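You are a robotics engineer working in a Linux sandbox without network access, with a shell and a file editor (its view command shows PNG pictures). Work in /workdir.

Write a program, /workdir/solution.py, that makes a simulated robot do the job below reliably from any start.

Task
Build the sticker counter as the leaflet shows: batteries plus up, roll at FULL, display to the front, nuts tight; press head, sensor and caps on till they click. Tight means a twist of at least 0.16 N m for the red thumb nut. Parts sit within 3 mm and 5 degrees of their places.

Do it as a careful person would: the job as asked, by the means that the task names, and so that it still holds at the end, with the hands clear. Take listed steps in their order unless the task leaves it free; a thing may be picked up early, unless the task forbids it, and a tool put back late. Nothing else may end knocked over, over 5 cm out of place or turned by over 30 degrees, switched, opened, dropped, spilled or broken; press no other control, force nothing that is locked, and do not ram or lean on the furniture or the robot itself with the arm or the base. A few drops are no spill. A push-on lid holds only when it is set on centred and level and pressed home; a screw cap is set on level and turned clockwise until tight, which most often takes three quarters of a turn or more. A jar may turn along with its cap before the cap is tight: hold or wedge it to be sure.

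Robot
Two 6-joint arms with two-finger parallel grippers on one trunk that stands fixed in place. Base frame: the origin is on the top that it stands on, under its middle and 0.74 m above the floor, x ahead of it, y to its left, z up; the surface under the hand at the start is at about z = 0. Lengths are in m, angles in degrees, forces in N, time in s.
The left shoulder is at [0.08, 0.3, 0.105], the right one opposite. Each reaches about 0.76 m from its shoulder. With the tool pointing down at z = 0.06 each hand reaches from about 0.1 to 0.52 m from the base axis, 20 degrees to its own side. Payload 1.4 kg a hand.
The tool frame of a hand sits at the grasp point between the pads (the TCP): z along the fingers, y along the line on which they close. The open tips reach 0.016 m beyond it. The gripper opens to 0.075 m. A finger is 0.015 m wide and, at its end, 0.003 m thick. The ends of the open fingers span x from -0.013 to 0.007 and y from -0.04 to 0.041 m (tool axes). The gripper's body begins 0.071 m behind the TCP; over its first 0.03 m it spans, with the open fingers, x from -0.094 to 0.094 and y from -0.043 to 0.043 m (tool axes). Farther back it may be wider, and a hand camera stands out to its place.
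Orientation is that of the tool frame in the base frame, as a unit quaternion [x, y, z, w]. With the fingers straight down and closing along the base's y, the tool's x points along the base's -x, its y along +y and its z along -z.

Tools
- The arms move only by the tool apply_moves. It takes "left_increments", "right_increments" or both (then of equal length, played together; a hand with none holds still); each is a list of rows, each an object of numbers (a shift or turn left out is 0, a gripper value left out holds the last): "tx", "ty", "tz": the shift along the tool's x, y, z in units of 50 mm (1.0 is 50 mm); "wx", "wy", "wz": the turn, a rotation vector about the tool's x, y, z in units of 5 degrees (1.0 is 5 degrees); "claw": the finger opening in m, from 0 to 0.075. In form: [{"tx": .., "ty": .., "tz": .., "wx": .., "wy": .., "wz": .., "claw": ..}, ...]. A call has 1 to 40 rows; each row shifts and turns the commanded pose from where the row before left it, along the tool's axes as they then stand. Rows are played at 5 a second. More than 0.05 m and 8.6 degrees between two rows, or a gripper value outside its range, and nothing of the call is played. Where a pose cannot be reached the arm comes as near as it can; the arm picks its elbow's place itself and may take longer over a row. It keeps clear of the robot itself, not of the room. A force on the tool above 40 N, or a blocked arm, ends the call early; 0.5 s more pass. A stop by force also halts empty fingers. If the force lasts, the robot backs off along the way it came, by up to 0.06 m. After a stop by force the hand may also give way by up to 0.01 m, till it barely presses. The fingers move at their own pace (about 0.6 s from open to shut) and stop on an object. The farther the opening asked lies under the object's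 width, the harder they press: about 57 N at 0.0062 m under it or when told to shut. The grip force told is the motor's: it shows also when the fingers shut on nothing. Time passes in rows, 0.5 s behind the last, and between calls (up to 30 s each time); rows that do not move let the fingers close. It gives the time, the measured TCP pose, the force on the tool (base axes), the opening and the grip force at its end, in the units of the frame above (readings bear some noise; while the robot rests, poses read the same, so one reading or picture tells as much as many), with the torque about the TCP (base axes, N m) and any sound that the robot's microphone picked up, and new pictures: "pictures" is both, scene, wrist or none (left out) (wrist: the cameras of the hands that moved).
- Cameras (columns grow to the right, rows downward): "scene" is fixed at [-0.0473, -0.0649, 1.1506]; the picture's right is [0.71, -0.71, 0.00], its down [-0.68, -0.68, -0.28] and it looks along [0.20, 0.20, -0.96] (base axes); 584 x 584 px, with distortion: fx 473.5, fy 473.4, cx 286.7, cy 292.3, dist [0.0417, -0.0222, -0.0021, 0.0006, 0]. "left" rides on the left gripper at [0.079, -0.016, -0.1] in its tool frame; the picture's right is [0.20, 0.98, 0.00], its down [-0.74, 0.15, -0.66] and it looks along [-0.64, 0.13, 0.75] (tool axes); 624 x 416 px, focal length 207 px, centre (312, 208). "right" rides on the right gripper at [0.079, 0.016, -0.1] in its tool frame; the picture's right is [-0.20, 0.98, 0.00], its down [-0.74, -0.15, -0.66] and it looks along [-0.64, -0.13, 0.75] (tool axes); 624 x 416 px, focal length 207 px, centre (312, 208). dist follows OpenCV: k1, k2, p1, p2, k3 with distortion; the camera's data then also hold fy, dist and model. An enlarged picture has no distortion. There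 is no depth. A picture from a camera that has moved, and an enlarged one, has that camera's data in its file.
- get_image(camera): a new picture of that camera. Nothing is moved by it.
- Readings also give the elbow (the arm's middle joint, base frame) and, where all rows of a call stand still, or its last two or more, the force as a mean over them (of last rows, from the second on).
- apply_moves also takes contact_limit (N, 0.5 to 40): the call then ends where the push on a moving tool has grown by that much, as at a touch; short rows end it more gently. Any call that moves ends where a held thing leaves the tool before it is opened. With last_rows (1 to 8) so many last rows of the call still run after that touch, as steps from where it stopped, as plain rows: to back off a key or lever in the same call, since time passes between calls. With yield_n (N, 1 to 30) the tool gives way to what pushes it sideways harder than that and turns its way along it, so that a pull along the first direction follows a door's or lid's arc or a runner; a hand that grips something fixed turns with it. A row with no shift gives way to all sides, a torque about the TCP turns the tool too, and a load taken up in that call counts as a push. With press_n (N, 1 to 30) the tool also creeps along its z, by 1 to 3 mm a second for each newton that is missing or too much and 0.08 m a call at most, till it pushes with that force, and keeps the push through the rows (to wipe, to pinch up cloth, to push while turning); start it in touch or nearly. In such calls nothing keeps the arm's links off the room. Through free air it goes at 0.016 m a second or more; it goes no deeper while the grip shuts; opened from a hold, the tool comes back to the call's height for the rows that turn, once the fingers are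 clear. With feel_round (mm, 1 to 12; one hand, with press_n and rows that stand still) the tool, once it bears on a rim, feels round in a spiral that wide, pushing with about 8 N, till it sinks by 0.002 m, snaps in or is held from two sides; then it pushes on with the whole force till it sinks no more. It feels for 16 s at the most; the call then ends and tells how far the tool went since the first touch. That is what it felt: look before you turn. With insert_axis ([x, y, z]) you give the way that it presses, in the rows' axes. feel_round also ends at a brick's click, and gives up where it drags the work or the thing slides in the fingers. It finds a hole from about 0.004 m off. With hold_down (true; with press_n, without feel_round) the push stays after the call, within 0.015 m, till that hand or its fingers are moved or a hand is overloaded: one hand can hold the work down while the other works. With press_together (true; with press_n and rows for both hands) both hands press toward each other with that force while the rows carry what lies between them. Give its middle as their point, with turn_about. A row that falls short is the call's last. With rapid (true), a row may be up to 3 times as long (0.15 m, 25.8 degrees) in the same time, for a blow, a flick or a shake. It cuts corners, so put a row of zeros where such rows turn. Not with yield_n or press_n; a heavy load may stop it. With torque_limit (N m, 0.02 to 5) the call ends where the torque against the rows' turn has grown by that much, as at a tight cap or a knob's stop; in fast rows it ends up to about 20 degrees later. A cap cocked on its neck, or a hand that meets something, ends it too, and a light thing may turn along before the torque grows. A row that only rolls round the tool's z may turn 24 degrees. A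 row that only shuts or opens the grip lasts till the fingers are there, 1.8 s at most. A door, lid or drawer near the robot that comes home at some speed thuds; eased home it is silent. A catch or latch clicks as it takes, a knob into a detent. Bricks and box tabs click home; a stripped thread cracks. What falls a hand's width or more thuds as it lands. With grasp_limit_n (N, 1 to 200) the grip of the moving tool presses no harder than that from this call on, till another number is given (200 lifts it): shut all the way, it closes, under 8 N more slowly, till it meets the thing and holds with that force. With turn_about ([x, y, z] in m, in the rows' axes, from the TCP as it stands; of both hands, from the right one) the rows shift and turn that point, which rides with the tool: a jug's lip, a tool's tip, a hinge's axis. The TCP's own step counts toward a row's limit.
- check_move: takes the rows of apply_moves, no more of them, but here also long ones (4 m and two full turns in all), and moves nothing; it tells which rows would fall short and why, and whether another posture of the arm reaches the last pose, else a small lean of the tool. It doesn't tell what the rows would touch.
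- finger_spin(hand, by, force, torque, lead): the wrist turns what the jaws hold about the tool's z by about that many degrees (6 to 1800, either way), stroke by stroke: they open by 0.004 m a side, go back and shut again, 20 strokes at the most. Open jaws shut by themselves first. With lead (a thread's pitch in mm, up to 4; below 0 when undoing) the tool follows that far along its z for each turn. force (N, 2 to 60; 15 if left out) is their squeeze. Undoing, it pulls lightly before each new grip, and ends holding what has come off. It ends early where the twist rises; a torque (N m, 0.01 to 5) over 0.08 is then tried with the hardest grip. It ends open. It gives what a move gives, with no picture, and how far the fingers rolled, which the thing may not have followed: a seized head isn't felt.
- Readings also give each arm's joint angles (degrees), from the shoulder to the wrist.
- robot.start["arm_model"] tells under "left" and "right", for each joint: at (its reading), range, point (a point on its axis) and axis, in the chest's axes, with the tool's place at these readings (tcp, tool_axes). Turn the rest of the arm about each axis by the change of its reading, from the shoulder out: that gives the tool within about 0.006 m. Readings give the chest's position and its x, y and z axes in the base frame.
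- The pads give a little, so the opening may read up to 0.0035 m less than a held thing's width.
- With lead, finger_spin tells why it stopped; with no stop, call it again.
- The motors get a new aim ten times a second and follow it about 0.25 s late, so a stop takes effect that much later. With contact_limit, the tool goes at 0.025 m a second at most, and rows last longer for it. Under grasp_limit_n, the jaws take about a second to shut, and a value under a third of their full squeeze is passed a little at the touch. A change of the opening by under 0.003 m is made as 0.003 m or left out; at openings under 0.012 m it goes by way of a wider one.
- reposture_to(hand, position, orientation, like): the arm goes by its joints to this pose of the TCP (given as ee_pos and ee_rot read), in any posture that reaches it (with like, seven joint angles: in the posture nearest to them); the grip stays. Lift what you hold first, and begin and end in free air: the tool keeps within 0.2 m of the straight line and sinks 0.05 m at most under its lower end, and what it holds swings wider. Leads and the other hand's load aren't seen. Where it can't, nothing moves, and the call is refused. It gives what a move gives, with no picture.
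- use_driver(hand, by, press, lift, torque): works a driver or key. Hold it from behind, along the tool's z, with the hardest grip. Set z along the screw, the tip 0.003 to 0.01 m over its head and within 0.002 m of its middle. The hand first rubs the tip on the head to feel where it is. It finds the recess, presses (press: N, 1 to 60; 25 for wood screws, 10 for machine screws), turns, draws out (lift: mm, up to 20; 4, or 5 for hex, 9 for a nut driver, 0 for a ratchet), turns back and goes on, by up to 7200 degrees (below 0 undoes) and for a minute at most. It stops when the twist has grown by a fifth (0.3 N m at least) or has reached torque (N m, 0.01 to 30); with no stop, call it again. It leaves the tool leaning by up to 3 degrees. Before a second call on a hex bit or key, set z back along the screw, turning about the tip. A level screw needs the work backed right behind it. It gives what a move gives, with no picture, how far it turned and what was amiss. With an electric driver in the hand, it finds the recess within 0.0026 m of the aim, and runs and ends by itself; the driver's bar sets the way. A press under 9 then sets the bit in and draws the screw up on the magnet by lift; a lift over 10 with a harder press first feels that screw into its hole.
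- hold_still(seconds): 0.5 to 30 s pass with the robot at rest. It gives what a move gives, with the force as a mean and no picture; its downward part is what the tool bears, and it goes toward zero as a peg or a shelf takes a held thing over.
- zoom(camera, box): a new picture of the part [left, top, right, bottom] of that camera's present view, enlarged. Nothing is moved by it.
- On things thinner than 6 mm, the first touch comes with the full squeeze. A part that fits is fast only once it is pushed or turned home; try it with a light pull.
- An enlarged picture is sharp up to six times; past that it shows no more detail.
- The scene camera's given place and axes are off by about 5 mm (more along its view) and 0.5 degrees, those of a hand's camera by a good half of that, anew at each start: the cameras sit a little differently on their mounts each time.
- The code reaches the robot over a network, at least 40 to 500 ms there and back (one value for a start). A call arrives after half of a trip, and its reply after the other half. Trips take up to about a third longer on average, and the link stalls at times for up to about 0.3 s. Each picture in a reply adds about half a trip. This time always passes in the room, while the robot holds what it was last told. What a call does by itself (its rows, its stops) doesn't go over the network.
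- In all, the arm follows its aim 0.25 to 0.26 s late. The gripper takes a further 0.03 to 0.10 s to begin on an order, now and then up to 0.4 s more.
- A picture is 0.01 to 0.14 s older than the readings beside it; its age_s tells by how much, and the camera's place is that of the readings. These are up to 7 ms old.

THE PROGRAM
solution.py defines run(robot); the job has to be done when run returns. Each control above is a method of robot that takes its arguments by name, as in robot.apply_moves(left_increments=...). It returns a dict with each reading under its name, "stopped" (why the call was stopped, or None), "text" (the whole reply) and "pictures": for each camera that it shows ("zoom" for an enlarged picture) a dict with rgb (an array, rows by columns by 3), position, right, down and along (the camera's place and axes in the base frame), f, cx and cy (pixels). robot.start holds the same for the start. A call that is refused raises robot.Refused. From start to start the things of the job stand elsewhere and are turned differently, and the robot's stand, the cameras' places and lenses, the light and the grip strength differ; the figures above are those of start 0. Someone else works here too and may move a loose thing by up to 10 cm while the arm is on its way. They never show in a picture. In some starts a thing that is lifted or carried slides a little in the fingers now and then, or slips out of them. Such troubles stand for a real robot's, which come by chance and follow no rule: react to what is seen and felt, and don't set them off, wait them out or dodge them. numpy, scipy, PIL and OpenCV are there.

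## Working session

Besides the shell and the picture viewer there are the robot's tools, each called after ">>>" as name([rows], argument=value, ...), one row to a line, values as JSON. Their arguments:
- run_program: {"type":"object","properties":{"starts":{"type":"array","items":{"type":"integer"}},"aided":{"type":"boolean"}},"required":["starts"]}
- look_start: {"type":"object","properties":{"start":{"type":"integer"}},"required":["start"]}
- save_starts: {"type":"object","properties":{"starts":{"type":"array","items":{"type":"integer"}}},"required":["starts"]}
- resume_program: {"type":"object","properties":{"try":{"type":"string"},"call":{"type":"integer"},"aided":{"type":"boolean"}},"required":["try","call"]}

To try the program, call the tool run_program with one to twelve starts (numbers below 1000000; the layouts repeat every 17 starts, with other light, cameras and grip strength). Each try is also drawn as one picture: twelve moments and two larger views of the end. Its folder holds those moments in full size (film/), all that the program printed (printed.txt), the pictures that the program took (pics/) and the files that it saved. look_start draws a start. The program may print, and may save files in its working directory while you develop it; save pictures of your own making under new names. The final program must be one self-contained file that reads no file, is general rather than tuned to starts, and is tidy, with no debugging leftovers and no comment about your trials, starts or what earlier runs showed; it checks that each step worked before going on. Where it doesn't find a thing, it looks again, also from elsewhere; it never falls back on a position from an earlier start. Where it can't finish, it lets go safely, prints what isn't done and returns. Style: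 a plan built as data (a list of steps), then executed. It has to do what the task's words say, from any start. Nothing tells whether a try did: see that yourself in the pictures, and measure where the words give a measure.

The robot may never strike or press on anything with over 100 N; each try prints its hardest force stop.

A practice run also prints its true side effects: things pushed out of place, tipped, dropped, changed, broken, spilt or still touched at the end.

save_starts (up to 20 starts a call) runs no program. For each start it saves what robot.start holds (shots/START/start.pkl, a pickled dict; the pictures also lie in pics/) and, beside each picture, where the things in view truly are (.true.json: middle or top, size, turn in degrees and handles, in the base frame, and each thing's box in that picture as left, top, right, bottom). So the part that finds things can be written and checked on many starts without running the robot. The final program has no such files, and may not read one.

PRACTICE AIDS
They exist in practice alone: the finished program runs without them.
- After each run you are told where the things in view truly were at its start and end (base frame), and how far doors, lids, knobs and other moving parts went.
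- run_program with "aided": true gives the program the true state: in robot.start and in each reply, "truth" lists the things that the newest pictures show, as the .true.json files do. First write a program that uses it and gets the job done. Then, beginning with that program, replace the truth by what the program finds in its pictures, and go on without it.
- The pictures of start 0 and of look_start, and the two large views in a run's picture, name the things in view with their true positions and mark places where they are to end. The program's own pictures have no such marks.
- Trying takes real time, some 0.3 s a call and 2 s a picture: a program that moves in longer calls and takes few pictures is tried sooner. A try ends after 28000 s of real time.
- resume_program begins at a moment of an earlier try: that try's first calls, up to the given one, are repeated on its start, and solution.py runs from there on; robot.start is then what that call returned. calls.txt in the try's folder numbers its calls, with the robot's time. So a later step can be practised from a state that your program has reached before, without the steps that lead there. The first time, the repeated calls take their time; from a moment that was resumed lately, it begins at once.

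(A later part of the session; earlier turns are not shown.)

```bash
cd /workdir; cat src/a_geom.py src/b_shapes.py
```

```text
"""Builds the sticker counter of the leaflet with a two-armed robot."""
import itertools
from collections import Counter, namedtuple

import cv2
import numpy as np
from scipy.ndimage import map_coordinates
from scipy.spatial import ConvexHull
from scipy.spatial.transform import Rotation

MM = 0.001
DEG = np.pi / 180
UP = np.array([0.0, 0.0, 1.0])
SIDE = {"left": 1, "right": -1}


# ---------------------------------------------------------------- poses

def rot(vector):
    return cv2.Rodrigues(np.asarray(vector, float))[0]


def pose(R=None, p=(0, 0, 0)):
    T = np.eye(4)
    T[:3, 3] = p
    if R is not None:
        T[:3, :3] = R
    return T


def upright(x, y, z=0.0, yaw=0.0):
    return pose(rot(UP * yaw), (x, y, z))


def inv(T):
    return pose(T[:3, :3].T, -T[:3, :3].T @ T[:3, 3])


def put(T, points):
    return np.asarray(points, float) @ T[:3, :3].T + T[:3, 3]


def put_each(poses, points):
    return points @ poses[..., :3, :3].swapaxes(-1, -2) + poses[..., None, :3, 3]


def shifted(T, by):
    return pose(None, by) @ T


def twist(x):
    """The pose for a rotation vector x[:3] and a shift x[3:]."""
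    return pose(rot(x[:3]), x[3:])


def untwist(T):
    return np.r_[Rotation.from_matrix(T[:3, :3]).as_rotvec(), T[:3, 3]]


def heading(T):
    return np.arctan2(T[1, 0], T[0, 0])


def wrap(angle, period=2 * np.pi):
    return (angle + period / 2) % period - period / 2


def norm(v):
    return np.sqrt(np.einsum("...i,...i", v, v))


def unit(v):
    return v / np.maximum(norm(v), 1e-12)[..., None]


def grid(*axes):
    return np.stack(np.meshgrid(*axes, indexing="ij"), -1).reshape(-1, len(axes))


def turn_onto(a, b):
    """The rotation vector that turns the direction a onto b."""
    return unit(np.cross(a, b)) * np.arctan2(norm(np.cross(a, b)), a @ b)


def tool_rot(yaw, lean):
    """Fingers down and closing level; they lean forward along the heading yaw."""
    return rot(UP * yaw) @ rot([0, np.pi - lean, 0])


# ---------------------------------------------------------------- kinematics

JOINT_LOW = np.array([-148, -88, 2, -88, -88, -118]) * DEG
JOINT_HIGH = np.array([148, 118, 175, 88, 88, 118]) * DEG
JOINT_AXES = np.eye(3)[[2, 1, 1, 1, 2, 0]]
JOINT_RATES = [np.pad(np.cross(np.eye(3), axis), (0, 1)) for axis in JOINT_AXES]
LINKS = np.array([[0.02, 0, 0], [0, 0, 0.264], [0.245, 0, 0.06], [0.074, 0, 0], [0, 0, 0]])
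FLANGE = pose(rot([0, np.pi / 2, 0])) @ pose(None, (0.044, 0, 0.1663))


def shoulder(side):
    return np.array([0.06, 0.3 * SIDE[side], 0.105])


def reach_to(X):
    """How far out points lie from the nearer shoulder."""
    return np.hypot(X[..., 0] - 0.06, abs(X[..., 1]) - 0.3)


def joint_frames(side, q):
    """The frames of the six joints and, last, of the tool, for joint angles q[..., 6]."""
    frames, T = [], np.eye(4)
    angles = np.moveaxis(q - [0, 0, np.pi / 2, 0, 0, 0], -1, 0)[..., None, None]
    for link, K, angle in zip([shoulder(side), *LINKS], JOINT_RATES, angles):
        T = T @ (pose(None, link) + np.sin(angle) * K + (1 - np.cos(angle)) * (K @ K))
        frames.append(T)
    return frames + [T @ FLANGE]


def forward(side, q):
    return joint_frames(side, q)[-1]


def inverse(side, T):
    """Joint angles (elbow up) for tool poses T[..., 4, 4]; NaN where out of reach."""
    x, y, z, p = (T[..., :3, k] for k in range(4))
    w = p - 0.1663 * z - 0.044 * x - shoulder(side)
    q1 = np.arctan2(w[..., 1], w[..., 0])
    out = np.stack([np.cos(q1), np.sin(q1), 0 * q1], -1)
    across = np.cross(UP, out)
    q5 = np.arcsin(np.clip((z * across).sum(-1), -1, 1))
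    pitch = np.arctan2(-z[..., 2], (z * out).sum(-1))
    q6 = np.arctan2((x * across).sum(-1), (y * across).sum(-1))
    r = np.hypot(w[..., 0], w[..., 1]) - 0.02 - 0.074 * np.cos(pitch)
    h = w[..., 2] + 0.074 * np.sin(pitch)
    d, upper, fore = np.hypot(r, h), 0.264, np.hypot(0.245, 0.06)
    with np.errstate(invalid="ignore"):
        q2 = np.arctan2(r, h) - np.arccos((upper**2 + d**2 - fore**2) / (2 * upper * d))
        q3 = np.pi - np.arccos((upper**2 + fore**2 - d**2) / (2 * upper * fore)) + np.arctan2(0.06, 0.245)
    return np.stack([q1, q2, q3, pitch + np.pi / 2 - q2 - q3, q5, q6], -1)


def joint_margin(q):
    """How far (rad) the joints are from their ends and the elbow from being straight."""
    gap = np.minimum(q - JOINT_LOW, JOINT_HIGH - q).min(-1)
    return np.nan_to_num(np.minimum(gap, (q[..., 2] - 35 * DEG) / 2), nan=-1.0)


def body_gap(side, q):
    """How far the hand's camera and body are from where the robot holds them off its own shoulder, the arm from the
    mast, and a drawn-back elbow from swinging out beyond the arm's foot, where a wall may stand."""
    frames, foot = joint_frames(side, q), shoulder(side)
    X = put_each(frames[-1], np.array([[94, -21 * SIDE[side], -76], [-22, 0, -62]]) * MM) - foot
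    hand = (np.hypot(norm(X[..., :2]), (X[..., 2] - 8 * MM).clip(0)) - np.array([69, 118]) * MM).min(-1)
    mast = norm(np.linspace(foot[:2], frames[3][..., :2, 3], 16)).min(0) - 0.072
    return np.min([hand, mast, np.where(q[..., 1] < 0, 0.375 - SIDE[side] * frames[2][..., 1, 3], 1)], 0)


# ---------------------------------------------------------------- shapes (given in mm)
# A model is a list of pieces.  A piece tells its edges and its skin as seen from an
# eye, the planes that bound it (for hiding) and its distance from points.
BOX_EDGES = [(E[0], a * E[1], b * E[2]) for E in (np.roll(np.eye(3), -k, 0) for k in range(3)) for a in (-1, 1) for b in (-1, 1)]


def spaced(a, b, step):
    n = max(2, int(norm(b - a) / step))
    return a + (b - a) * ((np.arange(n) + 0.5) / n)[:, None]


def circle(n):
    angle = np.arange(n) * 2 * np.pi / n
    return np.c_[np.cos(angle), np.sin(angle), 0 * angle]


def along_line(a, b, normal, step):
    X = spaced(a, b, step)
    return X, 0 * X + unit(b - a), 0 * X + normal


class Piece:
    planes = None
    dark = False
    reach = 0.0  # how far from the model's origin it hides things

    def edges(self, eye, step):
        return ()

    def skin(self, eye, step):
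        return ()


class Ring(Piece):
    """The rim of a hole in a top face."""

    def __init__(self, r, z, x=0, y=0):
        self.centre, self.r = np.array([x, y, z]) * MM, r * MM

    def edges(self, eye, step):
        N = circle(int(np.clip(2 * np.pi * self.r / step, 10, 90)))
        yield self.centre + self.r * N, np.cross(UP, N), N


class Lathe(Piece):
    """A convex turned body.  Its profile runs up as (r, z) or, to name the stretch that ends there, (r, z, stuff)."""

    def __init__(self, *profile, x=0, y=0):
        self.axis, self.profile = np.array([x, y, 0]) * MM, np.array([point[:2] for point in profile]) * MM
        self.stuffs = [point[2] if len(point) > 2 else None for point in profile[1:]]
        self.normals = unit(np.diff(self.profile, axis=0))[:, ::-1] * [1, -1]
        low, (self.r, high) = self.profile[:, 1].min(), self.profile.max(0)
        self.centre, self.half = self.axis + UP * (low + high) / 2, (high - low) / 2
        self.reach = np.hypot(norm(self.axis) + self.r, high)
        N = np.r_[circle(12), [UP, -UP]]
        self.planes = np.c_[N, N @ self.centre + np.r_[[0.9 * self.r] * 12, [self.half - 0.2 * MM] * 2]]

    def around(self, point, normals, eye, step):
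        """Points round the body at a point of its profile, their radial directions and how squarely the eye sees them."""
        N = circle(int(np.clip(2 * np.pi * point[0] / step, 10, 90)))
        X = self.axis + point[0] * N + point[1] * UP
        return X, N, np.max([(unit(eye - X) * (out * N + up * UP)).sum(1) for out, up in normals], 0)

    def edges(self, eye, step):
        for k in range(1, len(self.normals)):
            X, N, facing = self.around(self.profile[k], self.normals[k - 1:k + 1], eye, step)
            yield X[facing > 0.03], np.cross(UP, N)[facing > 0.03], N[facing > 0.03]
        sight = eye - self.axis
        for (r, low), (r_high, high) in zip(self.profile, self.profile[1:]):
            if r == r_high and high - low > 2.5 * MM and norm(sight[:2]) > r:
                for k in (-1, 1):
                    n = rot(UP * k * np.arccos(r / norm(sight[:2]))) @ unit(sight * [1, 1, 0])
                    yield along_line(self.axis + r * n + low * UP, self.axis + r * n + high * UP, n, step)

    def skin(self, eye, step):
        for a, b, normal, stuff in zip(self.profile, self.profile[1:], self.normals, self.stuffs):
            if stuff is not None:
                X, _, facing = map(np.concatenate, zip(*[self.around(p, [normal], eye, step) for p in spaced(a, b, step)]))
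                yield stuff, X[facing > max(0.1, 0.6 * facing.max())]

    def distance(self, X):
        d = X - self.centre
        return gap_to_box([norm(d[..., :2]) - self.r, abs(d[..., 2]) - self.half])


def post(r, z0, z1, bevel=0, x=0, y=0):
    return Lathe((r, z0), (r, z1 - bevel), *[(r - bevel, z1)] * (bevel > 0), (0, z1), x=x, y=y)


def tube(r, height, bevel, bore, wall, end, hole):
    return Lathe((0, 0), (bore, 0, hole), (r, 0, end), (r, height - bevel, wall),
                 *[(r - bevel, height)] * (bevel > 0), (bore, height, end), (0, height, hole))


class Block(Piece):
    """A box whose edges are rounded with the radius soft; stuff names its faces across x, y and z."""

    def __init__(self, sx, sy, z0, z1, x=0, y=0, soft=0, stuff=None, dark=False):
        self.centre, self.half = np.array([x, y, (z0 + z1) / 2]) * MM, np.array([sx, sy, z1 - z0]) * MM / 2
        self.soft, self.stuff, self.dark, self.reach = soft * MM, stuff, dark, norm(abs(self.centre) + self.half)
        N = np.r_[np.eye(3), -np.eye(3)]
        self.planes = np.c_[N, N @ self.centre + np.tile(self.half, 2) - 0.2 * MM - 0.45 * self.soft]

    def edges(self, eye, step):
        half = self.half - self.soft
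        for along, u, v in BOX_EDGES:
            middle = self.centre + half * (u + v)
            a, b = (eye - middle) @ u, (eye - middle) @ v
            faces = int(a > self.soft) + int(b > self.soft)
            if faces == 0 or (faces == 2 and self.soft > 1.2 * MM):
                continue
            n = (b * u - a * v) * np.sign(b - a) / np.hypot(a, b)
            middle = middle + self.soft * (0.7 * (u + v) if faces == 2 else n)
            yield along_line(middle - half * along, middle + half * along, n, step)

    def skin(self, eye, step):
        ticks = [spaced(np.array([-h]), np.array([h]), step)[:, 0] for h in self.half]
        facing = np.sign(eye - self.centre) * self.half
        for k in np.flatnonzero(abs(eye - self.centre) > self.half + 0.2 * norm(eye - self.centre)):
            if self.stuff[k] is not None:
                yield self.stuff[k], self.centre + grid(*ticks[:k], [facing[k]], *ticks[k + 1:])

    def distance(self, X):
        return gap_to_box([abs(X[..., k] - self.centre[k]) - self.half[k] for k in range(3)])


class Wire(Piece):
    """An outline given by its corners, with the direction in which the outside lies."""

    def __init__(self, corners, outward, dark=False):
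        self.corners, self.outward, self.dark = np.array(corners) * MM, np.array(outward, float), dark
        self.centre = self.corners.mean(0)

    def edges(self, eye, step):
        for a, b in zip(self.corners, self.corners[1:]):
            yield along_line(a, b, self.outward, step)


class Hull(Piece):
    """A convex body that only hides things."""

    def __init__(self, corners):
        self.centre, self.reach = np.mean(corners, 0) * MM, norm(corners).max() * MM
        planes = np.unique(np.round(ConvexHull(np.array(corners) * MM).equations, 6), axis=0)
        self.planes = planes * [1, 1, 1, -1]


class Shifted(Piece):
    """A piece of another model, set in at a place."""

    def __init__(self, piece, by):
        self.piece, self.by, self.centre, self.reach = piece, by, piece.centre + by, piece.reach + norm(by)
        if piece.planes is not None:
            self.planes = piece.planes + np.outer(piece.planes[:, :3] @ by, [0, 0, 0, 1])

    def edges(self, eye, step):
        return ((X + self.by, D, N) for X, D, N in self.piece.edges(eye - self.by, step))


def gap_to_box(excess):
    return np.sqrt(sum(np.maximum(e, 0) ** 2 for e in excess)) + np.minimum(np.max(excess, 0), 0)


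def reach_of(model):
    return max(piece.reach for piece in model)


def hidden(model, eye, X):
    """Which of the points X the model hides from the eye."""
    solid = [piece.planes for piece in model if piece.planes is not None]
    if not solid:
        return np.zeros(len(X), bool)
    planes, firsts = np.concatenate(solid), np.cumsum([0] + [len(planes) for planes in solid[:-1]])
    rate = planes[:, :3] @ (X - eye).T
    t = (planes[:, 3] - planes[:, :3] @ eye)[:, None] / np.where(abs(rate) < 1e-12, 1e-12, rate)
    enter, leave = np.maximum.reduceat(np.where(rate < 0, t, 0), firsts), np.minimum.reduceat(np.where(rate < 0, 1, t), firsts)
    return (np.maximum(enter, 0) < np.minimum(leave, 1)).any(0)


def in_the_way(things, eye, X):
    """Those of the things (model, pose) that come near the lines of sight from an eye to the points X."""
    if not len(things) or not len(X):
        return []
    middle, places = X.mean(0), np.array([T[:3, 3] for _, T in things]) - eye
    sight = middle - eye
    gaps = norm(places - (places @ sight / (sight @ sight)).clip(0, 1)[:, None] * sight) - norm(X - middle).max()
    return [thing for thing, gap in zip(things, gaps) if gap < reach_of(thing[0])]
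```

```bash
cd /workdir; cat src/c_models.py src/d_fit.py
```

```text
# ---------------------------------------------------------------- the kit and the robot

SPINDLES = [(-85, 22), (85, 22)]
PINS = [(-62, -54), (58, -54), (116, -50)]
CELLS = [(-12, 42), (12, 42)]
HOLDER, SOCKET = (0, 42), (0, -54)

BASE = [Block(279.4, 149.1, 2.1, 20, soft=3.7, dark=True), Block(45.8, 21.9, 20, 45.6, *HOLDER), Block(28.6, 32.7, 20, 29.5, *SOCKET)]
BASE += [Ring(7.5, 45.6, *at) for at in CELLS]
BASE += [piece for at in SPINDLES for piece in (post(5, 20, 85.3, 0, *at), post(4, 85.3, 100, 1, *at))]
BASE += [piece for at in PINS for piece in (post(7, 20, 34, 0, *at), post(3, 34, 78, 1, *at))]


def finger_outline(width):
    half = width / 2 / MM
    return [Wire([(x, k * (half + y), z) for x, y, z in corners], np.multiply(outward, (1, k, 1)), dark=True)
            for k in (-1, 1) for corners, outward in (
                ([(6.15, 2.8, 16.07), (6.34, 7.7, -11.8), (6.5, 21.25, -44.45)], (0, 1, 0)),
                ([(6.33, 0, 15.45), (-4.68, 0, 15.57), (-17.37, 0.05, 1.7), (-36.6, 1.35, -19.5)], (0, -1, 0)))]


def hand_screen(width):
    """What of the hand hides the view of its own camera."""
    half = width / 2 / MM
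    tip = [(7, -0.6, 16.8), (7, 3.5, 16.8), (-5.5, -0.6, 16.8), (-5.5, 3.5, 16.8)]
    waist = [(7, -0.6, -12), (7, 8.5, -12), (-31, -0.6, -12), (-31, 8.5, -12)]
    root = [(8, -0.6, -72), (8, 34, -72), (-86, -0.6, -72), (-86, 34, -72)]
    return [Hull([(x, k * (half + y), z) for x, y, z in corners])
            for k in (-1, 1) for corners in (tip + waist, waist + root)] + [Block(110, 120, -200, -62, x=-42)]


def hand_points(width):
    """Points all over the hand and its camera."""
    depths = [16, 11, 5, -2, -10, -19, -29, -40, -49, -60]
    backs = np.interp(depths, [-49, -40, -19.5, 2, 16], [-95, -60, -37, -17.4, -4.7])
    thicks = np.interp(depths, [-60, -49, -40, -12, 16], [35, 29, 20, 7.7, 2.8])
    fingers = [grid(np.linspace(back, 6.5, 3 + int(-back / 10)), k * (width / 2 / MM + np.linspace(0, thick, 2 + int(thick / 15))), [z])
               for z, back, thick in zip(depths, backs, thicks) for k in (-1, 1)]
    return MM * np.concatenate(fingers + [
        grid(np.linspace(-94, 20, 10), np.linspace(-55, 55, 9), [-71]),
        grid([-94, -37, 20], [-55, 0, 55], [-110, -150]),
        grid([40, 60, 78, 96], [-36, -12, 12, 36], [-84, -115])])


WRIST = MM * np.r_[grid(np.linspace(40, 108, 5), np.linspace(-34, 34, 5), [100]),  # in the frame of the fourth joint
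                   grid([-35, 38, 110], [-45, 45], [-45, 50])]
FINGERTIPS = grid([-4.7, 6.5], [0], [16]) * MM
IDLE_HAND = [Block(90, 100, -71, 18, x=-35), Block(225, 115, -260, -71, x=-13)]
STAND = [post(55, 0, 80), post(42, 80, 600)] + [piece for y in (-300, 300) for piece in (Block(75, 205, 0, 8, 60, y), post(30, 0, 150, 0, 60, y))]

Kind = namedtuple("Kind", "count model height radius")
KINDS = {
    "battery": Kind(2, [Lathe((0, 0), (7, 0), (7, 34.5, "green"), (7, 48, "gold"), (6.4, 48.6), (0, 48.6)),
                        Lathe((0, 48.6), (2.7, 48.6), (2.7, 50), (0, 50))], 50, 7),
    "sensor": Kind(1, [Block(22, 26, 0, 54, soft=0.4, stuff=["yellow"] * 3),
                       *[Wire([(11, y, 15), (11, y, 54), (-11, y, 54), (-11, y, 15)], (0, y, 0)) for y in (-2, 2)]], 54, 17),
    "head": Kind(1, [Block(54.8, 31, 0, 62, soft=0.6, stuff=("side", "side", "grey")),
                     Block(45.8, 1, 38.3, 58.5, y=-15.4, stuff=(None, "display", None)),
                     Wire([(24.4, 12.5, 0), (24.4, -12.5, 0), (-24.4, -12.5, 0), (-24.4, 12.5, 0), (24.4, 12.5, 0)], UP)], 62, 32),
    "bush": Kind(2, [tube(14, 12, 0.5, 5.35, "gold", "gold", "hole")], 12, 14),
    "platter": Kind(2, [Lathe((0, 0), (45, 0, "orange"), (45, 3.6), (44.6, 4), (0, 4, "orange")),
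                        Lathe((0, 4), (12.25, 4), (12.25, 34, "orange"), (10.25, 36), (5.2, 36, "orange"), (0, 36, "hole"))], 36, 45),
    "roll": Kind(1, [tube(28.95, 34, 0, 12.65, "print", "cream", "hole"), Ring(14.5, 34)], 34, 29),
    "core": Kind(1, [tube(15.85, 34, 0, 12.7, "brown", "brown", "hole")], 34, 16),
    "flange": Kind(2, [Lathe((0, 0), (42, 0, "clear"), (42, 3), (0, 3, "clear")),
                       Lathe((0, 3), (11.9, 3), (11.9, 14.8, "blue"), (5.2, 14.8, "blue"), (0, 14.8, "hole"))], 15, 42),
    "nut": Kind(2, [Lathe((0, 0), (4.2, 0, "hole"), (6.9, 0, "gold"), (6.9, 2.8), (0, 2.8)),
                    Lathe((0, 2.8), (13.05, 2.8, "red"), (13.05, 12.6, "red"), (0, 12.6, "red")),
                    Lathe((6.9, 12.6), (6.9, 13.2), (4.2, 13.2, "gold"), (0, 13.2, "hole"))], 13.2, 14),
    "roller": Kind(3, [tube(9, 36, 0.5, 3.3, "shade", "white", "bore")], 36, 9),
    "cap": Kind(3, [Lathe((0, 0), (3.3, 0), (7.4, 0, "black"), (7.4, 11.2, "black"), (0, 11.2, "black"))], 12, 7.5),
}

BOXES = ("head", "sensor")
DISCS = ("platter", "flange")
TUBES = ("bush", "roll", "core", "roller")  # alike at both ends
HOLLOW = {"cap": (0.25, 0.7), "head": (0.5, 0.93)}  # open at the foot; how far out the hollow and its rim lie

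# How a part is held: its width (mm; a box has two), the height of the fingertips over its foot (mm), the squeeze (N).
Grasp = namedtuple("Grasp", "widths tip force")
GRASPS = {
    "battery": Grasp((14,), 31, 60), "sensor": Grasp((26, 22), 32, 60), "head": Grasp((31, 55), 38, 60),
    "bush": Grasp((28,), 3, 30), "platter": Grasp((24.5,), 16, 40), "roll": Grasp((58,), 14, 25),
    "core": Grasp((32,), 16, 12), "flange": Grasp((24,), 5.5, 40), "nut": Grasp((27,), 3, 30),
    "roller": Grasp((18,), 18, 25), "cap": Grasp((15,), 2.5, 40),
}


def half_size(kind):
    body = KINDS[kind]
    return body.model[0].half if kind in BOXES else np.array([body.radius, body.radius, body.height / 2]) * MM


def middle_of(kind, T):
    return put(T, UP * half_size(kind)[2])


def stands(T):
    return T[2, 2] > 0.97


def overturned(kind, T):
    return T @ pose(rot([0, np.pi, 0]), 2 * half_size(kind)[2] * UP)


def extent(kind, T, direction):
    """How far a part at T reaches from its middle in a direction."""
    reach = abs(direction @ T[:3, :3]) * half_size(kind)
    return reach.sum() if kind in BOXES else norm(reach[:2]) + reach[2]


def underside(kind, T):
    """The height of the lowest point of a part at T."""
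    return middle_of(kind, T)[2] - extent(kind, T, UP)


def propped(kind, T):
    """Whether a part is a disc that leans on something."""
    return kind in DISCS and T[2, 2] < 0.995


def resting(kind, R, place):
    """The pose of a part in the attitude R with its middle over a place and its lowest point on that level."""
    return pose(R, place + extent(kind, pose(R), UP) * UP - half_size(kind)[2] * R[:, 2])


def settled(kind, T, place):
    """The pose that a part falls into from the attitude T, with its middle over a place."""
    half, up = half_size(kind), T[2, :3]
    faces = np.diag(np.sign(up)) if kind in BOXES else np.array([unit(up * [1, 1, 0])] * 2 + [UP * np.sign(up[2])])
    return resting(kind, rot(turn_onto(T[:3, :3] @ faces[(faces @ up / half).argmax()], UP)) @ T[:3, :3], place)


def rests(kind, place, step, falls=0):
    """For standing over a place and for so many ways to have fallen there: the poses, step degrees apart in heading."""
    turns = [(0, 90, 0), (180, 0, 0)][:1 if kind in TUBES else 2]
    turns = {"platter": [(0, 15, 0)], "flange": [(0, 15, 0)], "sensor": [(90, 0, 0), *turns],
             "head": [(90, 0, 0), *turns, (-90, 0, 0), (0, -90, 0)]}.get(kind, turns)
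    return [[resting(kind, rot(UP * yaw * DEG) @ R, place) for yaw in range(0, 360 if kind in BOXES or abs(R[2, 2]) < 0.99 else 1, step)]
            for R in (rot(np.multiply(turn, DEG)) for turn in [(0, 0, 0), *turns[:falls]])]

# ---------------------------------------------------------------- fitting models to pictures

class View:
    """A picture with its camera pose T and the things (model, pose) that screen it."""

    def __init__(self, picture):
        self.rgb = np.ascontiguousarray(picture["rgb"], np.uint8)
        u, _, vt = np.linalg.svd(np.array([picture["right"], picture["down"], picture["along"]]).T)
        self.T = pose(u @ vt, picture["position"])
        self.f, self.middle = picture["f"], np.array([picture["cx"], picture["cy"]]) - 0.5
        self.size = np.array(self.rgb.shape[1::-1])
        self.screens, self.enlarged = [], False
        self.memo = {}

    def pixels(self, X):
        """Pixels of points in the camera's frame."""
        return self.middle + self.f * X[..., :2] / np.maximum(X[..., 2:], 1e-3)

    def project(self, X):
        return self.pixels(put(inv(self.T), X))

    def inside(self, uv, border=0):
        return ((uv >= border) & (uv <= self.size - 1 - border)).all(-1)

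    def on_level(self, uv, z):
        """Where the rays through pixels meet the level z (far off, if they rise)."""
        rays = np.concatenate([(uv - self.middle) / self.f, np.ones_like(uv[..., :1])], -1) @ self.T[:3, :3].T
        return self.T[:3, 3] + rays * ((z - self.T[2, 3]) / np.minimum(rays[..., 2:], -1e-3))

    def sample(self, uv, image=None):
        uv = uv.astype(np.float32)
        return cv2.remap(self.rgb if image is None else image, uv[..., 0], uv[..., 1],
                         cv2.INTER_LINEAR, borderMode=cv2.BORDER_REPLICATE).astype(np.float32)

    def shows(self, X, others=()):
        """Which points are in the picture and not screened."""
        Xc = put(inv(self.T), X)
        ok = (Xc[:, 2] > 0.02) & self.inside(self.pixels(Xc), 4)
        for model, T in [(m, self.T @ C) for m, C in self.screens] + in_the_way(others, self.T[:3, 3], X[ok]):
            M = inv(T)
            ok[ok] = ~hidden(model, put(M, self.T[:3, 3]), put(M, X[ok]))
        return ok


Outline = namedtuple("Outline", "X uv normal piece")
Fit = namedtuple("Fit", "T info support count")


def outline(model, T, view, spacing=6, others=()):
    """The visible edge points of a model: in its frame, in the picture, and their outward normals."""
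    C = inv(view.T) @ T
    eye = inv(C)[:3, 3]
    rows = [(*edge, np.full(len(edge[0]), k)) for k, piece in enumerate(model)
            for edge in piece.edges(eye, spacing * max(norm(piece.centre - eye), 0.05) / view.f)]
    X, D, N, K = (np.concatenate(column) for column in zip(*rows))
    ok = view.shows(put(T, X), others) & ~hidden(model, eye, X)
    X, D, N, K = X[ok], D[ok], N[ok], K[ok]
    uv = view.pixels(put(C, X))
    normal = unit(view.pixels(put(C, X + 1e-4 * D)) - uv)[:, ::-1] * [-1, 1]
    normal *= np.sign(((view.pixels(put(C, X + 1e-4 * N)) - uv) * normal).sum(1) + 1e-12)[:, None]
    return Outline(X, uv, normal, K)


def edge_candidates(view, model, line, reach):
    """Offsets (px) of the colour steps across each edge point, and their weights."""
    steps = np.arange(-reach - 3, reach + 4.0)
    across = line.uv[:, None] + steps[None, :, None] * line.normal[:, None]
    sideways = (line.normal[:, ::-1] * [-1, 1])[:, None]
    P = sum(view.sample(across + k * sideways) for k in (-1.5, 0, 1.5)) / 3
    slope = norm((P[:, 3:-1] - P[:, 1:-3]) * 0.5 + (P[:, 4:] - P[:, :-4]) * 0.25)
    a, b, c = slope[:, :-2], slope[:, 1:-1], slope[:, 2:]
    offset = steps[3:-3] + np.clip(0.5 * (a - c) / np.minimum(a - 2 * b + c, -1e-6), -0.5, 0.5)
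    weight = np.clip((b / (P[:, 3:-3].mean(2) + 30) - 0.05) / 0.25, 0, 1) * (b >= a) * (b > c)
    inner, outer = P[:, :-6].mean(2), P[:, 6:].mean(2)
    dark = np.array([model[k].dark for k in line.piece])
    weight[dark] *= 3 * ((outer > 1.3 * inner) & (inner < 130))[dark]
    return offset, weight


def fit_edges(model, T, views, prior, reaches=(12, 6, 3, 2), others=(), spacing=6):
    """Refines the pose T of a model; prior is the information on its twist about T."""
    T0, fit = T, Fit(T, 0 * prior, 0.0, 0)
    for reach in reaches:
        seen = []
        for view in views:
            line = outline(model, T, view, spacing, others)
            if len(line.X) > 3:
                width = int(reach * max(1, (view.f / 210) ** 0.7)) + 1
                seen.append((view, line, width, *edge_candidates(view, model, line, width)))
        for k in range(5 if seen else 0):
            info, pull, found = np.zeros((6, 6)), -prior @ untwist(inv(T0) @ T), []
            for view, line, width, offset, weight in seen:
                C = inv(view.T) @ T
                Xc = put(C, line.X)
                sigma = max(0.5 * width * 0.75**k, 0.6)
                miss = offset - ((view.pixels(Xc) - line.uv) * line.normal).sum(1)[:, None]
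                share = weight * np.exp(-0.5 * (miss / sigma) ** 2)
                total = share.sum(1)
                rate = np.c_[line.normal, -(line.normal * Xc[:, :2]).sum(1) / Xc[:, 2]] @ C[:3, :3] * view.f / Xc[:, 2:]
                J = np.c_[np.cross(line.X, rate), rate]
                found.append(total / (total + 0.15))
                W = found[-1] / (2.5 * sigma) ** 2
                info += J.T @ (J * W[:, None])
                pull += J.T @ (W * (share * miss).sum(1) / (total + 1e-9))
            T = T @ twist(np.linalg.solve(info + prior, pull))
            found = np.concatenate(found)
            fit = Fit(T, info, found.mean(), len(found))
    return fit


def best_outline(model, tries, view, blur=3):
    """Of the poses tries, the one at which the outline of a dark model fits best."""
    line = outline(model, tries[len(tries) // 2], view)
    if len(line.X) < 4:
        return tries[len(tries) // 2]
    light = cv2.GaussianBlur(np.log(np.float32(view.rgb).mean(2) + 20), (0, 0), blur)
    slope = np.dstack([cv2.Sobel(light, cv2.CV_32F, 1, 0), cv2.Sobel(light, cv2.CV_32F, 0, 1)]) * blur / 8
    uv = view.pixels(put_each(inv(view.T) @ np.array(tries), line.X))
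    return tries[int(np.clip((view.sample(uv, slope) * line.normal).sum(2), -0.25, 0.25).mean(1).argmax())]


def spread(turn, shift):
    """Information matrix of a twist from its standard deviations (degrees, mm)."""
    return np.diag(np.r_[np.broadcast_to(turn, 3) * DEG, np.broadcast_to(shift, 3) * MM] ** -2.0)
```

```bash
cd /workdir; cat src/e_calib.py src/f_detect.py
```

```text
# ---------------------------------------------------------------- where the hands truly are

def adjoint(T):
    R = T[:3, :3]
    return np.block([[R, np.zeros((3, 3))], [np.cross(T[:3, 3], R.T).T, R]])


class Kinematics:
    """Turns the poses that an arm reads into true ones.

    x holds six joint offsets, the sag of three joints, a shift beyond the one that makes the
    tool's place right at the home pose, and a small turn of the tool.
    """

    SIGMA = np.r_[0.7, 0.7, 1.5, 3, 2, 3, 2, 4, 5, 1.5, 1.5, 1.5, 0.25, 0.25, 0.25] * np.repeat([DEG, MM, DEG], [9, 3, 3])

    def __init__(self, side, mount):
        self.side, self.told_mount, self.mount = side, mount, mount
        self.home = inverse(side, pose(tool_rot(0, 0), (0.4, 0.3 * SIDE[side], 0.135)))
        self.set(np.zeros(len(self.SIGMA)))

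    def set(self, x):
        self.x, self.turn = x, pose(rot(x[12:]))
        drift = forward(self.side, self.home + self.offsets(self.home)) - forward(self.side, self.home)
        self.shift = x[9:12] - drift[:3, 3]

    @staticmethod
    def levers(q):
        """How far (m) the hand's weight hangs out from the three pitching joints."""
        upper, fore, hand = (q[..., 1:k].sum(-1) for k in (2, 3, 4))
        wrist = 0.13 * np.sin(hand)
        elbow = wrist + 0.245 * np.sin(fore) - 0.06 * np.cos(fore)
        return np.stack([elbow + 0.264 * np.sin(upper), elbow, wrist], -1)

    def offsets(self, q):
        return self.x[:6] + (self.x[6:9] * (self.levers(q) - self.levers(self.home))) @ np.eye(6)[1:4]

    def frames(self, q):
        return [shifted(F, self.shift) for F in joint_frames(self.side, q + self.offsets(q))]

    def pose_at(self, q):
        return self.frames(q)[-1] @ self.turn

    def true(self, read):
        return self.pose_at(inverse(self.side, read))

    def joints_for(self, true):
        q = inverse(self.side, pose(None, -self.shift) @ true @ inv(self.turn))
        return q - self.offsets(q - self.x[:6])

    def camera(self, view):
        return self.true(view.read) @ self.mount

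    def camera_rates(self, view):
        """The camera's twist in the room for each entry of x."""
        def joint_twists(q):
            frames = self.frames(q)
            return np.array([adjoint(F)[:, :3] @ axis for F, axis in zip(frames, JOINT_AXES)]).T, frames[-1]

        q = inverse(self.side, view.read)
        (joints, tool), (at_home, home) = joint_twists(q), joint_twists(self.home)
        drift = np.eye(6)[:, 3:] @ (adjoint(pose(None, -home[:3, 3])) @ at_home)[3:]
        sag = joints[:, 1:4] * (self.levers(q) - self.levers(self.home))
        return np.c_[joints - drift, sag, np.eye(6)[:, 3:], adjoint(tool)[:, :3]]


Sighting = namedtuple("Sighting", "kinematics view thing seen weight")


def sighting(kinematics, view, thing, fit, shape_error):
    """A fit kept for calibration: the thing's pose in the camera and the weight of its twist."""
    seen = inv(view.T) @ fit.T
    A = adjoint(inv(seen) @ inv(kinematics.mount))
    noise = np.linalg.inv(fit.info + spread(30, 100)) + A @ np.linalg.inv(spread(0.2, 0.6)) @ A.T
    return Sighting(kinematics, view, thing, seen, np.linalg.inv(noise + np.linalg.inv(shape_error)))


def adjust(sightings, rounds=6):
    """Fits the arms' errors and the places of the things (upright on the table) to all sightings."""
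    arms = list(dict.fromkeys(s.kinematics for s in sightings))
    things = list(dict.fromkeys(s.thing for s in sightings))
    n, flat = len(Kinematics.SIGMA), [2, 3, 4]
    prior = np.r_[np.tile(Kinematics.SIGMA, len(arms)), np.tile([1, 0.1, 0.1], len(things))] ** -2.0
    for k in range(rounds):
        info = np.diag(prior)
        pull = -prior * np.r_[np.ravel([a.x for a in arms]), np.zeros(3 * len(things))]
        cameras = {s.view: s.kinematics for s in sightings}
        cameras = {view: (arm.camera(view), arm.camera_rates(view)) for view, arm in cameras.items()}
        misses = []
        for s in sightings:
            camera, rates = cameras[s.view]
            miss = untwist(inv(s.thing.T) @ camera @ s.seen)
            J = np.c_[adjoint(inv(s.thing.T)) @ rates, -np.eye(6)[:, flat]]
            at = np.r_[n * arms.index(s.kinematics) + np.arange(n), n * len(arms) + 3 * things.index(s.thing) + np.arange(3)]
            misses.append(miss @ s.weight @ miss)
            W = s.weight / (1 + misses[-1] / max(12, 3000 / 4**k))
            info[np.ix_(at, at)] += J.T @ W @ J
            pull[at] -= J.T @ W @ miss
        step = np.linalg.solve(info, pull)
        for arm, x in zip(arms, step[:n * len(arms)].reshape(-1, n)):
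            arm.set(arm.x + x)
        for thing, (turn, x, y) in zip(things, step[n * len(arms):].reshape(-1, 3)):
            thing.T = thing.T @ upright(x, y, 0, turn)
    return np.array(misses)


def fit_mount(kinematics, view, width):
    """Finds where the camera sits on its hand from a picture of the open fingers."""
    model, camera = finger_outline(width), view.T
    view.T = kinematics.told_mount
    T = best_outline(model, [pose(None, p) for p in grid(*[np.arange(-9, 10) * MM] * 3)], view)
    A = adjoint(inv(kinematics.told_mount))
    fit = fit_edges(model, T, [view], A.T @ spread(0.2, 8) @ A, (4, 2, 1))
    view.T = camera
    kinematics.mount = inv(fit.T) @ kinematics.told_mount
    return fit.support


def guess_base(views):
    """The rough pose of the dark plate (up to a half turn) from uncalibrated views."""
    cell, corner = 5 * MM, np.array([0.0, -0.6])
    xs, ys = (corner[k] + cell * np.arange(n) for k, n in enumerate((130, 240)))
    X = grid(xs, ys, [0.015])
    dark, count = np.zeros(len(X)), np.full(len(X), 0.5)
    for view in views:
        ok = view.shows(X) & (norm(X - view.T[:3, 3]) < 2 * view.T[2, 3])
        if ok.sum() > 500:
            light = view.sample(view.project(X).reshape(len(xs), len(ys), 2)).mean(2).ravel()
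            dark += ok * np.clip(4 * (0.62 - light / np.percentile(light[ok], 80)), -1, 1)
            count += ok
    dark, best = (dark / count).reshape(len(xs), len(ys)), (-np.inf, None)
    ticks = cell * np.arange(-38, 39)
    for yaw in np.arange(0, 180, 3) * DEG:
        gap = BASE[0].distance(grid(ticks, ticks, [0.0]) @ rot(UP * yaw) * [1, 1, 0] + BASE[0].centre)
        kernel = (gap < 0) / (gap < 0).sum() - ((gap > 0) & (gap < 0.025)) / ((gap > 0) & (gap < 0.025)).sum()
        score = cv2.filter2D(dark, -1, kernel.reshape(len(ticks), -1), borderType=cv2.BORDER_CONSTANT)
        i, j = np.unravel_index(score.argmax(), score.shape)
        best = max(best, (score[i, j], upright(xs[i], ys[j], 0, yaw)), key=lambda b: b[0])
    return best[1]


def search_base(view, T):
    """Fits the base in a view whose camera may point several degrees off."""
    turns = grid(np.arange(-8, 9), np.arange(-8, 9), np.arange(-8, 9, 2)) * DEG
    T = best_outline(BASE[:1], [view.T @ pose(rot(w)) @ inv(view.T) @ T for w in turns], view)
    return fit_edges(BASE, T, [view], spread(4, 20))


# ---------------------------------------------------------------- finding things by colour

# Ranges of log red/green, log blue/green and log green, each less that of the table.
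COLOURS = {
    "table": ((-0.025, 0.03), (-0.04, 0.02), (-0.5, 0.3)),
    "orange": ((0.4, 0.8), (-1.1, -0.3), (-1.0, -0.1)),
    "brown": ((0.13, 0.27), (-0.38, -0.14), (-1.2, -0.1)),
    "red": ((0.5, 1.2), (-0.15, 0.1), (-1.5, -0.5)),
    "gold": ((0.05, 0.4), (-1.3, -0.35), (-1.1, 0.5)),
    "yellow": ((0.05, 0.22), (-2.2, -0.45), (-1.1, 0.3)),
    "green": ((-0.9, -0.2), (-0.45, -0.12), (-1.3, -0.3)),
    "blue": ((-0.7, -0.25), (0.3, 0.8), (-1.3, -0.2)),
    "clear": ((-0.13, -0.06), (0.07, 0.14), (-0.45, 0.05)),
    "cream": ((-0.03, 0.02), (-0.16, -0.075), (-0.15, 0.4)),
    "paper": ((-0.03, 0.07), (-0.35, -0.075), (-0.9, 0.4)),
    "print": ((-0.9, -0.12), (-0.3, 0.2), (-0.9, -0.1)),
    "white": ((-0.15, -0.015), (0.045, 0.2), (0.12, 0.7)),
    "shade": ((-0.06, 0.02), (-0.05, 0.09), (-0.6, 0.3)),
    "grey": ((-0.08, -0.02), (0.085, 0.16), (-0.45, 0.25)),
    "side": ((-0.07, 0.02), (-0.03, 0.15), (-0.85, 0.22)),
    "display": ((-0.14, -0.03), (-0.35, -0.08), (-1.0, 0.0)),
    "black": ((-0.1, 0.06), (-0.05, 0.2), (-2.5, -0.8)),
    "hole": ((-3, 3), (-3, 3), (-4, -0.85)),
    "bore": ((-0.15, 0.1), (-0.1, 0.15), (-4, -0.1)),
}
SHARES = {"print": 0.3, "hole": 0.7, "bore": 0.6, "white": 0.85, "gold": 0.85, "display": 0.55}
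# What stuffs look like on a fallen part: where they face up, and elsewhere.
FALLEN = {"white": ("white", "shade"), "shade": ("white", "shade"), "grey": ("grey", "side"), "side": ("grey", "side"),
          "cream": ("paper", "paper")}
KEY_COLOURS = {"battery": ("green", 17), "sensor": ("yellow", 27), "head": ("grey", 62), "bush": ("gold", 8),
               "platter": ("orange", 2), "roll": ("cream", 34), "core": ("brown", 25), "flange": ("blue", 10),
               "nut": ("red", 8), "roller": ("white", 36), "cap": ("black", 7)}
CELL = 2.5 * MM
MAP_X, MAP_Y = np.arange(-0.06, 0.8, CELL), np.arange(-0.9, 0.9, CELL)
MAP = grid(MAP_X, MAP_Y, [0.0]).reshape(len(MAP_X), len(MAP_Y), 3)


def table_colour(view, things, white=None):
    """The log colour of the table in a view; white is what it mostly is for this camera."""
    uv = grid(np.arange(8.0, view.size[0], 12), np.arange(8.0, view.size[1], 12))
    X, log = view.on_level(uv, 0), np.log(view.sample(uv[None])[0] + 4)
    ok = (norm(X - view.T[:3, 3]) < 0.45) & view.shows(X, things)
    if white is None:
        return np.median(log[ok], 0)
    ok &= (np.ptp(log - white, axis=1) < 0.06) & (abs(log - white)[:, 1] < 0.6)
    return white + (np.percentile((log - white)[ok, 1], 55) if ok.sum() > 30 else 0)


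def in_range(log, stuff, softness=1.0):
    """How much (0 to 1) log colours look like the stuff."""
    tones = np.stack([log[..., 0] - log[..., 1], log[..., 2] - log[..., 1], log[..., 1]], -1)
    low, high = np.array(COLOURS[stuff], np.float32).T
    nearest = tones.clip(low, high)
    excess = (tones - nearest) / (softness * (0.2 * abs(nearest) + np.float32([0.012, 0.012, 0.05])).clip(None, 0.15))
    return np.exp(-(excess**2).sum(-1))


def likeness(view, stuff, uv=None):
    """How much each pixel (or those at uv) looks like the stuff, in the light that the table shows near it."""
    if "log" not in view.memo:
        log = np.log(cv2.GaussianBlur(np.float32(view.rgb), (0, 0), 0.6) + 4) - np.float32(view.white)
        coarse, light = cv2.resize(log, None, fx=0.125, fy=0.125, interpolation=cv2.INTER_AREA), 0
        for softness in (1.5, 1.0):
            table = in_range(coarse - light, "table", softness)[..., None]
            sums = cv2.GaussianBlur(np.dstack([coarse * table, table]), (0, 0), 0.018 * view.f)
            light = sums[..., :3] / (sums[..., 3:] + 0.05)
        view.memo["log"] = np.int16(4000 * (log - cv2.resize(light, tuple(view.size))))
    return in_range((np.float32(view.memo["log"]) if uv is None else view.sample(uv, view.memo["log"])) / 4000, stuff)


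def slopes(view, uv=None):
    """The gradients of the three log colours in each pixel, or at uv."""
    if "slopes" not in view.memo:
        blur = max(1, view.f / 400)
        log = cv2.GaussianBlur(np.log(np.float32(view.rgb) + 20), (0, 0), blur) * blur / 8
        both = np.stack([cv2.Sobel(log, -1, 1, 0), cv2.Sobel(log, -1, 0, 1)], -1).reshape(*log.shape[:2], 6)
        view.memo["slopes"] = np.uint8((128.5 + 400 * both).clip(0, 255))
    return ((np.float32(view.memo["slopes"]) if uv is None else view.sample(uv, view.memo["slopes"])) - 128) / 400


def hand_free(view):
    """A picture that is 1 where no screen is in the way."""
    if "free" not in view.memo:
        uv = grid(np.arange(0.0, view.size[0], 4), np.arange(0.0, view.size[1], 4)) + 1.5
        free = view.shows(put(view.T, np.c_[(uv - view.middle) / view.f, np.ones(len(uv))] * 0.3))
        view.memo["free"] = cv2.erode(np.float32(free.reshape(-1, (view.size[1] + 3) // 4).T), np.ones((3, 3)))
    return cv2.resize(view.memo["free"], tuple(view.size), interpolation=cv2.INTER_NEAREST)


def ground(view, seeds):
    """A picture that is 1 on the table: smooth, of its colour, and of one piece with that at the points seeds."""
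    table, edge = likeness(view, "table"), (slopes(view) ** 2).sum(2) > 3 * 0.018**2
    n, labels = cv2.connectedComponents(cv2.erode(np.uint8((table > 0.4) & ~edge), None), connectivity=4)
    uv = view.project(seeds[view.shows(seeds)]).astype(int)
    keep = (np.bincount(labels[uv[:, 1], uv[:, 0]], minlength=n) > 20) & (np.arange(n) > 0)
    return cv2.dilate(np.uint8(keep[labels]), np.ones((7, 7))) * table


def level_maps(view, image, z):
    """A picture laid on the level z of the map, and the weight of its view there."""
    C = inv(view.T)[:3] @ [[0, CELL, MAP_X[0]], [CELL, 0, MAP_Y[0]], [0, 0, z], [0, 0, 1]]
    H = np.array([[view.f, 0, view.middle[0]], [0, view.f, view.middle[1]], [0, 0, 1]]) @ C
    like, free = (cv2.warpPerspective(image, H, (len(MAP_Y), len(MAP_X)), flags=cv2.WARP_INVERSE_MAP | cv2.INTER_LINEAR)
                  for image in (image, hand_free(view)))
    ahead = C[2, 0] * np.arange(len(MAP_Y)) + C[2, 1] * np.arange(len(MAP_X))[:, None] + C[2, 2] > 0.02
    steep = 1 + ((MAP_X[:, None] - view.T[0, 3]) ** 2 + (MAP_Y - view.T[1, 3]) ** 2) / 0.25**2
    return like, (free * ahead / steep**2).astype(np.float32)


def consensus(views, stuff, z):
    maps = [level_maps(view, likeness(view, stuff), z) for view in views]
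    return sum(like * weight for like, weight in maps) / (sum(weight for _, weight in maps) + 0.01)


def disc(radius):
    n = 2 * int(radius / CELL) + 1
    return cv2.getStructuringElement(cv2.MORPH_ELLIPSE, (n, n))


def grown(mask, radius):
    return cv2.dilate(np.uint8(mask), disc(radius)) > 0


def opened(mask, radius):
    """What of a map a disc fits into."""
    return cv2.morphologyEx(np.uint8(mask), cv2.MORPH_OPEN, disc(radius)) > 0


def cell_of(X):
    index = np.round((np.asarray(X)[..., :2] - [MAP_X[0], MAP_Y[0]]) / CELL).astype(int)
    return index[..., 0].clip(0, len(MAP_X) - 1), index[..., 1].clip(0, len(MAP_Y) - 1)


def fixtures(bare):
    """A map of what is broad and long: walls, the leaflet, racks and the like."""
    _, labels, boxes, _ = cv2.connectedComponentsWithStats(np.uint8(opened(~bare, 0.016)))
    return (labels > 0) & (boxes[:, 2:4].max(1) * CELL > 0.15)[labels]


Match = namedtuple("Match", "score edges shown")


def match(kind, T, shifts, view, others=()):
    """How well (0 to 1) a view shows a part at T moved by each shift: in all, and by its edges alone; and how much of it shows."""
    model, eye = KINDS[kind].model, put(inv(T), view.T[:3, 3])
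    patches = [patch for piece in model for patch in piece.skin(eye, max(1.8, KINDS[kind].radius / 6) * MM)]
    stuffs, X = np.concatenate([[stuff] * len(X) for stuff, X in patches]), np.concatenate([X for _, X in patches])
    if T[2, 2] < 0.5:
        top = (X @ T[2, :3] > (X @ T[2, :3]).max() - 1.5 * MM) & (T[2, 2] > -0.5)
        stuffs = np.array([FALLEN.get(stuff, (stuff, stuff))[1 - lit] for stuff, lit in zip(stuffs, top)])
    facing = ~hidden(model, eye, X)
    shown = facing & view.shows(put(T, X), others)
    line = outline(model, T, view, 4, others)
    rim = view.on_level(line.uv + line.normal * max(2.5, 3 * MM * view.f / norm(eye)), put(T, line.X)[:, 2:])
    rim = rim[~hidden(model, eye, put(inv(T), rim)) & view.shows(rim, others)]
    scores = [np.ones(len(shifts)) * shown.any()]
    for stuff in np.unique(stuffs[shown]):
        uv = view.project(put(T, X[shown & (stuffs == stuff)]) + shifts[:, None])
        if uv.shape[1] > 2:
            scores.append(np.minimum(likeness(view, stuff, uv).mean(1) / SHARES.get(stuff, 0.95), 1))
    if len(rim) > 2:
        scores.append(np.minimum((1 - likeness(view, KEY_COLOURS[kind][0], view.project(rim + shifts[:, None])).mean(1)) / 0.95, 1))
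    edges = np.ones(len(shifts))
    if len(line.X) > 2:
        slope = slopes(view, view.project(put(T, line.X) + shifts[:, None])).reshape(len(shifts), -1, 3, 2)
        edges = 0.25 + 0.75 * np.tanh(norm((slope * line.normal[:, None]).sum(-1)) / 0.06).mean(1)
    return Match((np.prod(scores, 0) * edges) ** 0.5, edges, shown.sum() / max(facing.sum(), 1))


Seen = namedtuple("Seen", "score weight fit view")


def square(span, step):
    ticks = np.linspace(-span, span, 2 * int(span / step) + 1)
    return grid(ticks, ticks, [0.0])


def unspun(kind):
    """Information that keeps a fit from spinning a round part."""
    return spread([99, 99, 99 if kind in BOXES else 0.01], 99)


def observe(kind, T, view, span, others=()):
    """Looks in one view for a part that rests within span of T."""
    shifts, close = square(span, max(1.2 * MM, span / 12)), view.enlarged
    found = match(kind, T, shifts, view, others)
    starts = [shifts[(merit - 0.02 * norm(shifts) / span).argmax()] for merit in found[:1 + close]]
    starts, middle = np.unique(starts, axis=0), middle_of(kind, T)
    if close:
        starts = [by + depth * unit(view.T[:3, 3] - middle) for depth in (0, 6 * MM, -4 * MM) for by in starts]
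    turns = np.array([0, -8, 8, -16, 16] if close and (kind in BOXES or abs(T[2, 2]) < 0.5) else [0]) * DEG
    A = adjoint(pose(T[:3, :3]) @ pose(None, -UP * half_size(kind)[2]))
    tilt = 6 if propped(kind, T) else 0.5
    prior = A.T @ spread([tilt, tilt, 6], [3, 3, 3 if close else 1.5]) @ A + unspun(kind)
    fit = Fit(T, prior, -1, 0)
    for turn in turns:
        if fit.support < 0.6:
            fit = max([fit] + [fit_edges(KINDS[kind].model, pose(rot(UP * turn), middle + by) @ shifted(T, -middle), [view], prior,
                                         (4, 2, 1) if close else (1, 1), others, 3) for by in starts], key=lambda fit: fit.support)
    colour = max(found.score.max(), match(kind, fit.T, np.zeros((1, 3)), view, others).score[0])
    pixels = view.f * MM / norm(T[:3, 3] - view.T[:3, 3])
    return Seen(colour * min(1, fit.support / 0.65), found.shown * min(pixels, 3) ** 2, fit, view)


def best_pose(kind, tries, views, span, others=()):
    """Of the poses tries and their shifts, the one at which the colours of a part fit the views best, and how well (0 to 1)."""
    shifts = square(span, max(2.5 * MM, KINDS[kind].radius / 8 * MM, span / 8))

    def fit(T):
        found = [match(kind, T, shifts, view, others) for view in views]
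        score = sum(f.score * f.shown for f in found)
        return score.max(), score.max() / (sum(f.shown for f in found) + 0.01), shifted(T, shifts[score.argmax()])

    fits = {k: fit(tries[k]) for k in range(0, len(tries), 3)}
    for k in sorted(fits, key=lambda k: -fits[k][0])[:2 * (len(tries) > 1)]:
        fits.update({k + by: fit(tries[(k + by) % len(tries)]) for by in (-1, 1)})
    return max(fits.values(), key=lambda f: f[0])[1:]


Guess = namedtuple("Guess", "score support T")


def appraise(kind, ways, views, others, span=0.008):
    """How well (0 to 1) the best views show a part that rests in one of some ways, in all and by its edges, and its pose."""
    best, middle = Guess(0.0, 0.0, ways[0][0]), middle_of(kind, ways[0][0])
    views = sorted((v for v in views if v.shows(middle[None], others)[0]), key=lambda v: norm(middle - v.T[:3, 3]) / v.f)[:5]
    if not views:
        return best
    starts = [(1, ways[0][0])]
    if sum(map(len, ways)) > 1:
        starts = sorted((best_pose(kind, tries, views[:3], max(span, 0.016), others) for tries in ways), key=lambda s: -s[0])
        span = 0.008
    for colour, T in starts:
        if colour < max(0.2, 0.6 * starts[0][0]):
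            break
        seen = [observe(kind, T, view, max(span, 0.3 * KINDS[kind].radius * MM), others) for view in views]
        weights = np.array([s.weight * s.score for s in seen]) + 1e-9
        middle = weights**2 @ [middle_of(kind, s.fit.T) for s in seen] / (weights**2).sum()
        fit, place = seen[weights.argmax()].fit, np.r_[middle[:2], round(underside(kind, T), 3)]
        guess = Guess(weights.sum() / (sum(s.weight for s in seen) + 0.03) * (0.9 if propped(kind, T) else 1), fit.support,
                      resting(kind, fit.T[:3, :3], place) if propped(kind, T) else settled(kind, fit.T, place))
        best = max(best, guess, key=lambda guess: guess.score)
    return best


def blots(votes, kind, chance, count):
    """The likeliest places at which a map of votes has a blot of the size of a part."""
    radius, places = KINDS[kind].radius * MM, []
    votes = chance * (cv2.GaussianBlur(votes, (0, 0), 0.6 * min(radius, 0.03) / CELL) - cv2.GaussianBlur(votes, (0, 0), 2 * radius / CELL))
    while len(places) < count and votes.max() > 0.01:
        i, j = np.unravel_index(votes.argmax(), votes.shape)
        places.append(MAP[i, j])
        cv2.circle(votes, (int(j), int(i)), int((1.5 * radius + 0.008) / CELL), 0, -1)
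    return places


def proposals(kind, views, unexplained, chance, level, tipped):
    """Places on a level at which the views agree on the key colour of a kind, or something unknown stands."""
    stuff, z = KEY_COLOURS[kind]
    votes = consensus(views, stuff, level + (1.4 * half_size(kind)[1] if tipped else z * MM))
    coloured = blots(votes, kind, chance, 2 if level or tipped else 16)
    unknown = blots(np.float32(unexplained), kind, chance, 0 if level else 2 if tipped else 10)
    return [place + level * UP for place in coloured[:7] + unknown + coloured[7:]]


def end_evidence(kind, T, view, others):
    """Above 0 if a close view shows the ends of a part as the pose T has them, below 0 if the other way round."""
    seen = [observe(kind, way, view, 4 * MM, others) for way in (T, overturned(kind, T))]
    if kind in HOLLOW:
        T, half = seen[0].fit.T, half_size(kind)
        sight = unit(put(inv(T), view.T[:3, 3]) - half[2] * UP)[2]
        ring = np.clip(circle(16) * (1 + (kind in BOXES)), -1, 1) * half
        inner, outer = (np.median(view.sample(view.project(put(T, share * ring + 2 * half[2] * UP * (sight > 0)))[None])) + 4
                        for share in HOLLOW[kind])
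        note('   hollow %.0f %.0f sight %.1f' % (inner, outer, sight))
        return sight * np.clip(2 * (inner / outer - 0.75), -0.5, 0.5) * (abs(sight) > 0.3)
    this, other = (s.score / min(1, s.fit.support / 0.65 + 1e-6) * max(s.fit.support - 0.33, 0.01) * s.fit.count for s in seen)
    note('   ends %.1f %.1f' % (this, other))
    return (this - other) / (this + other + 1)
```

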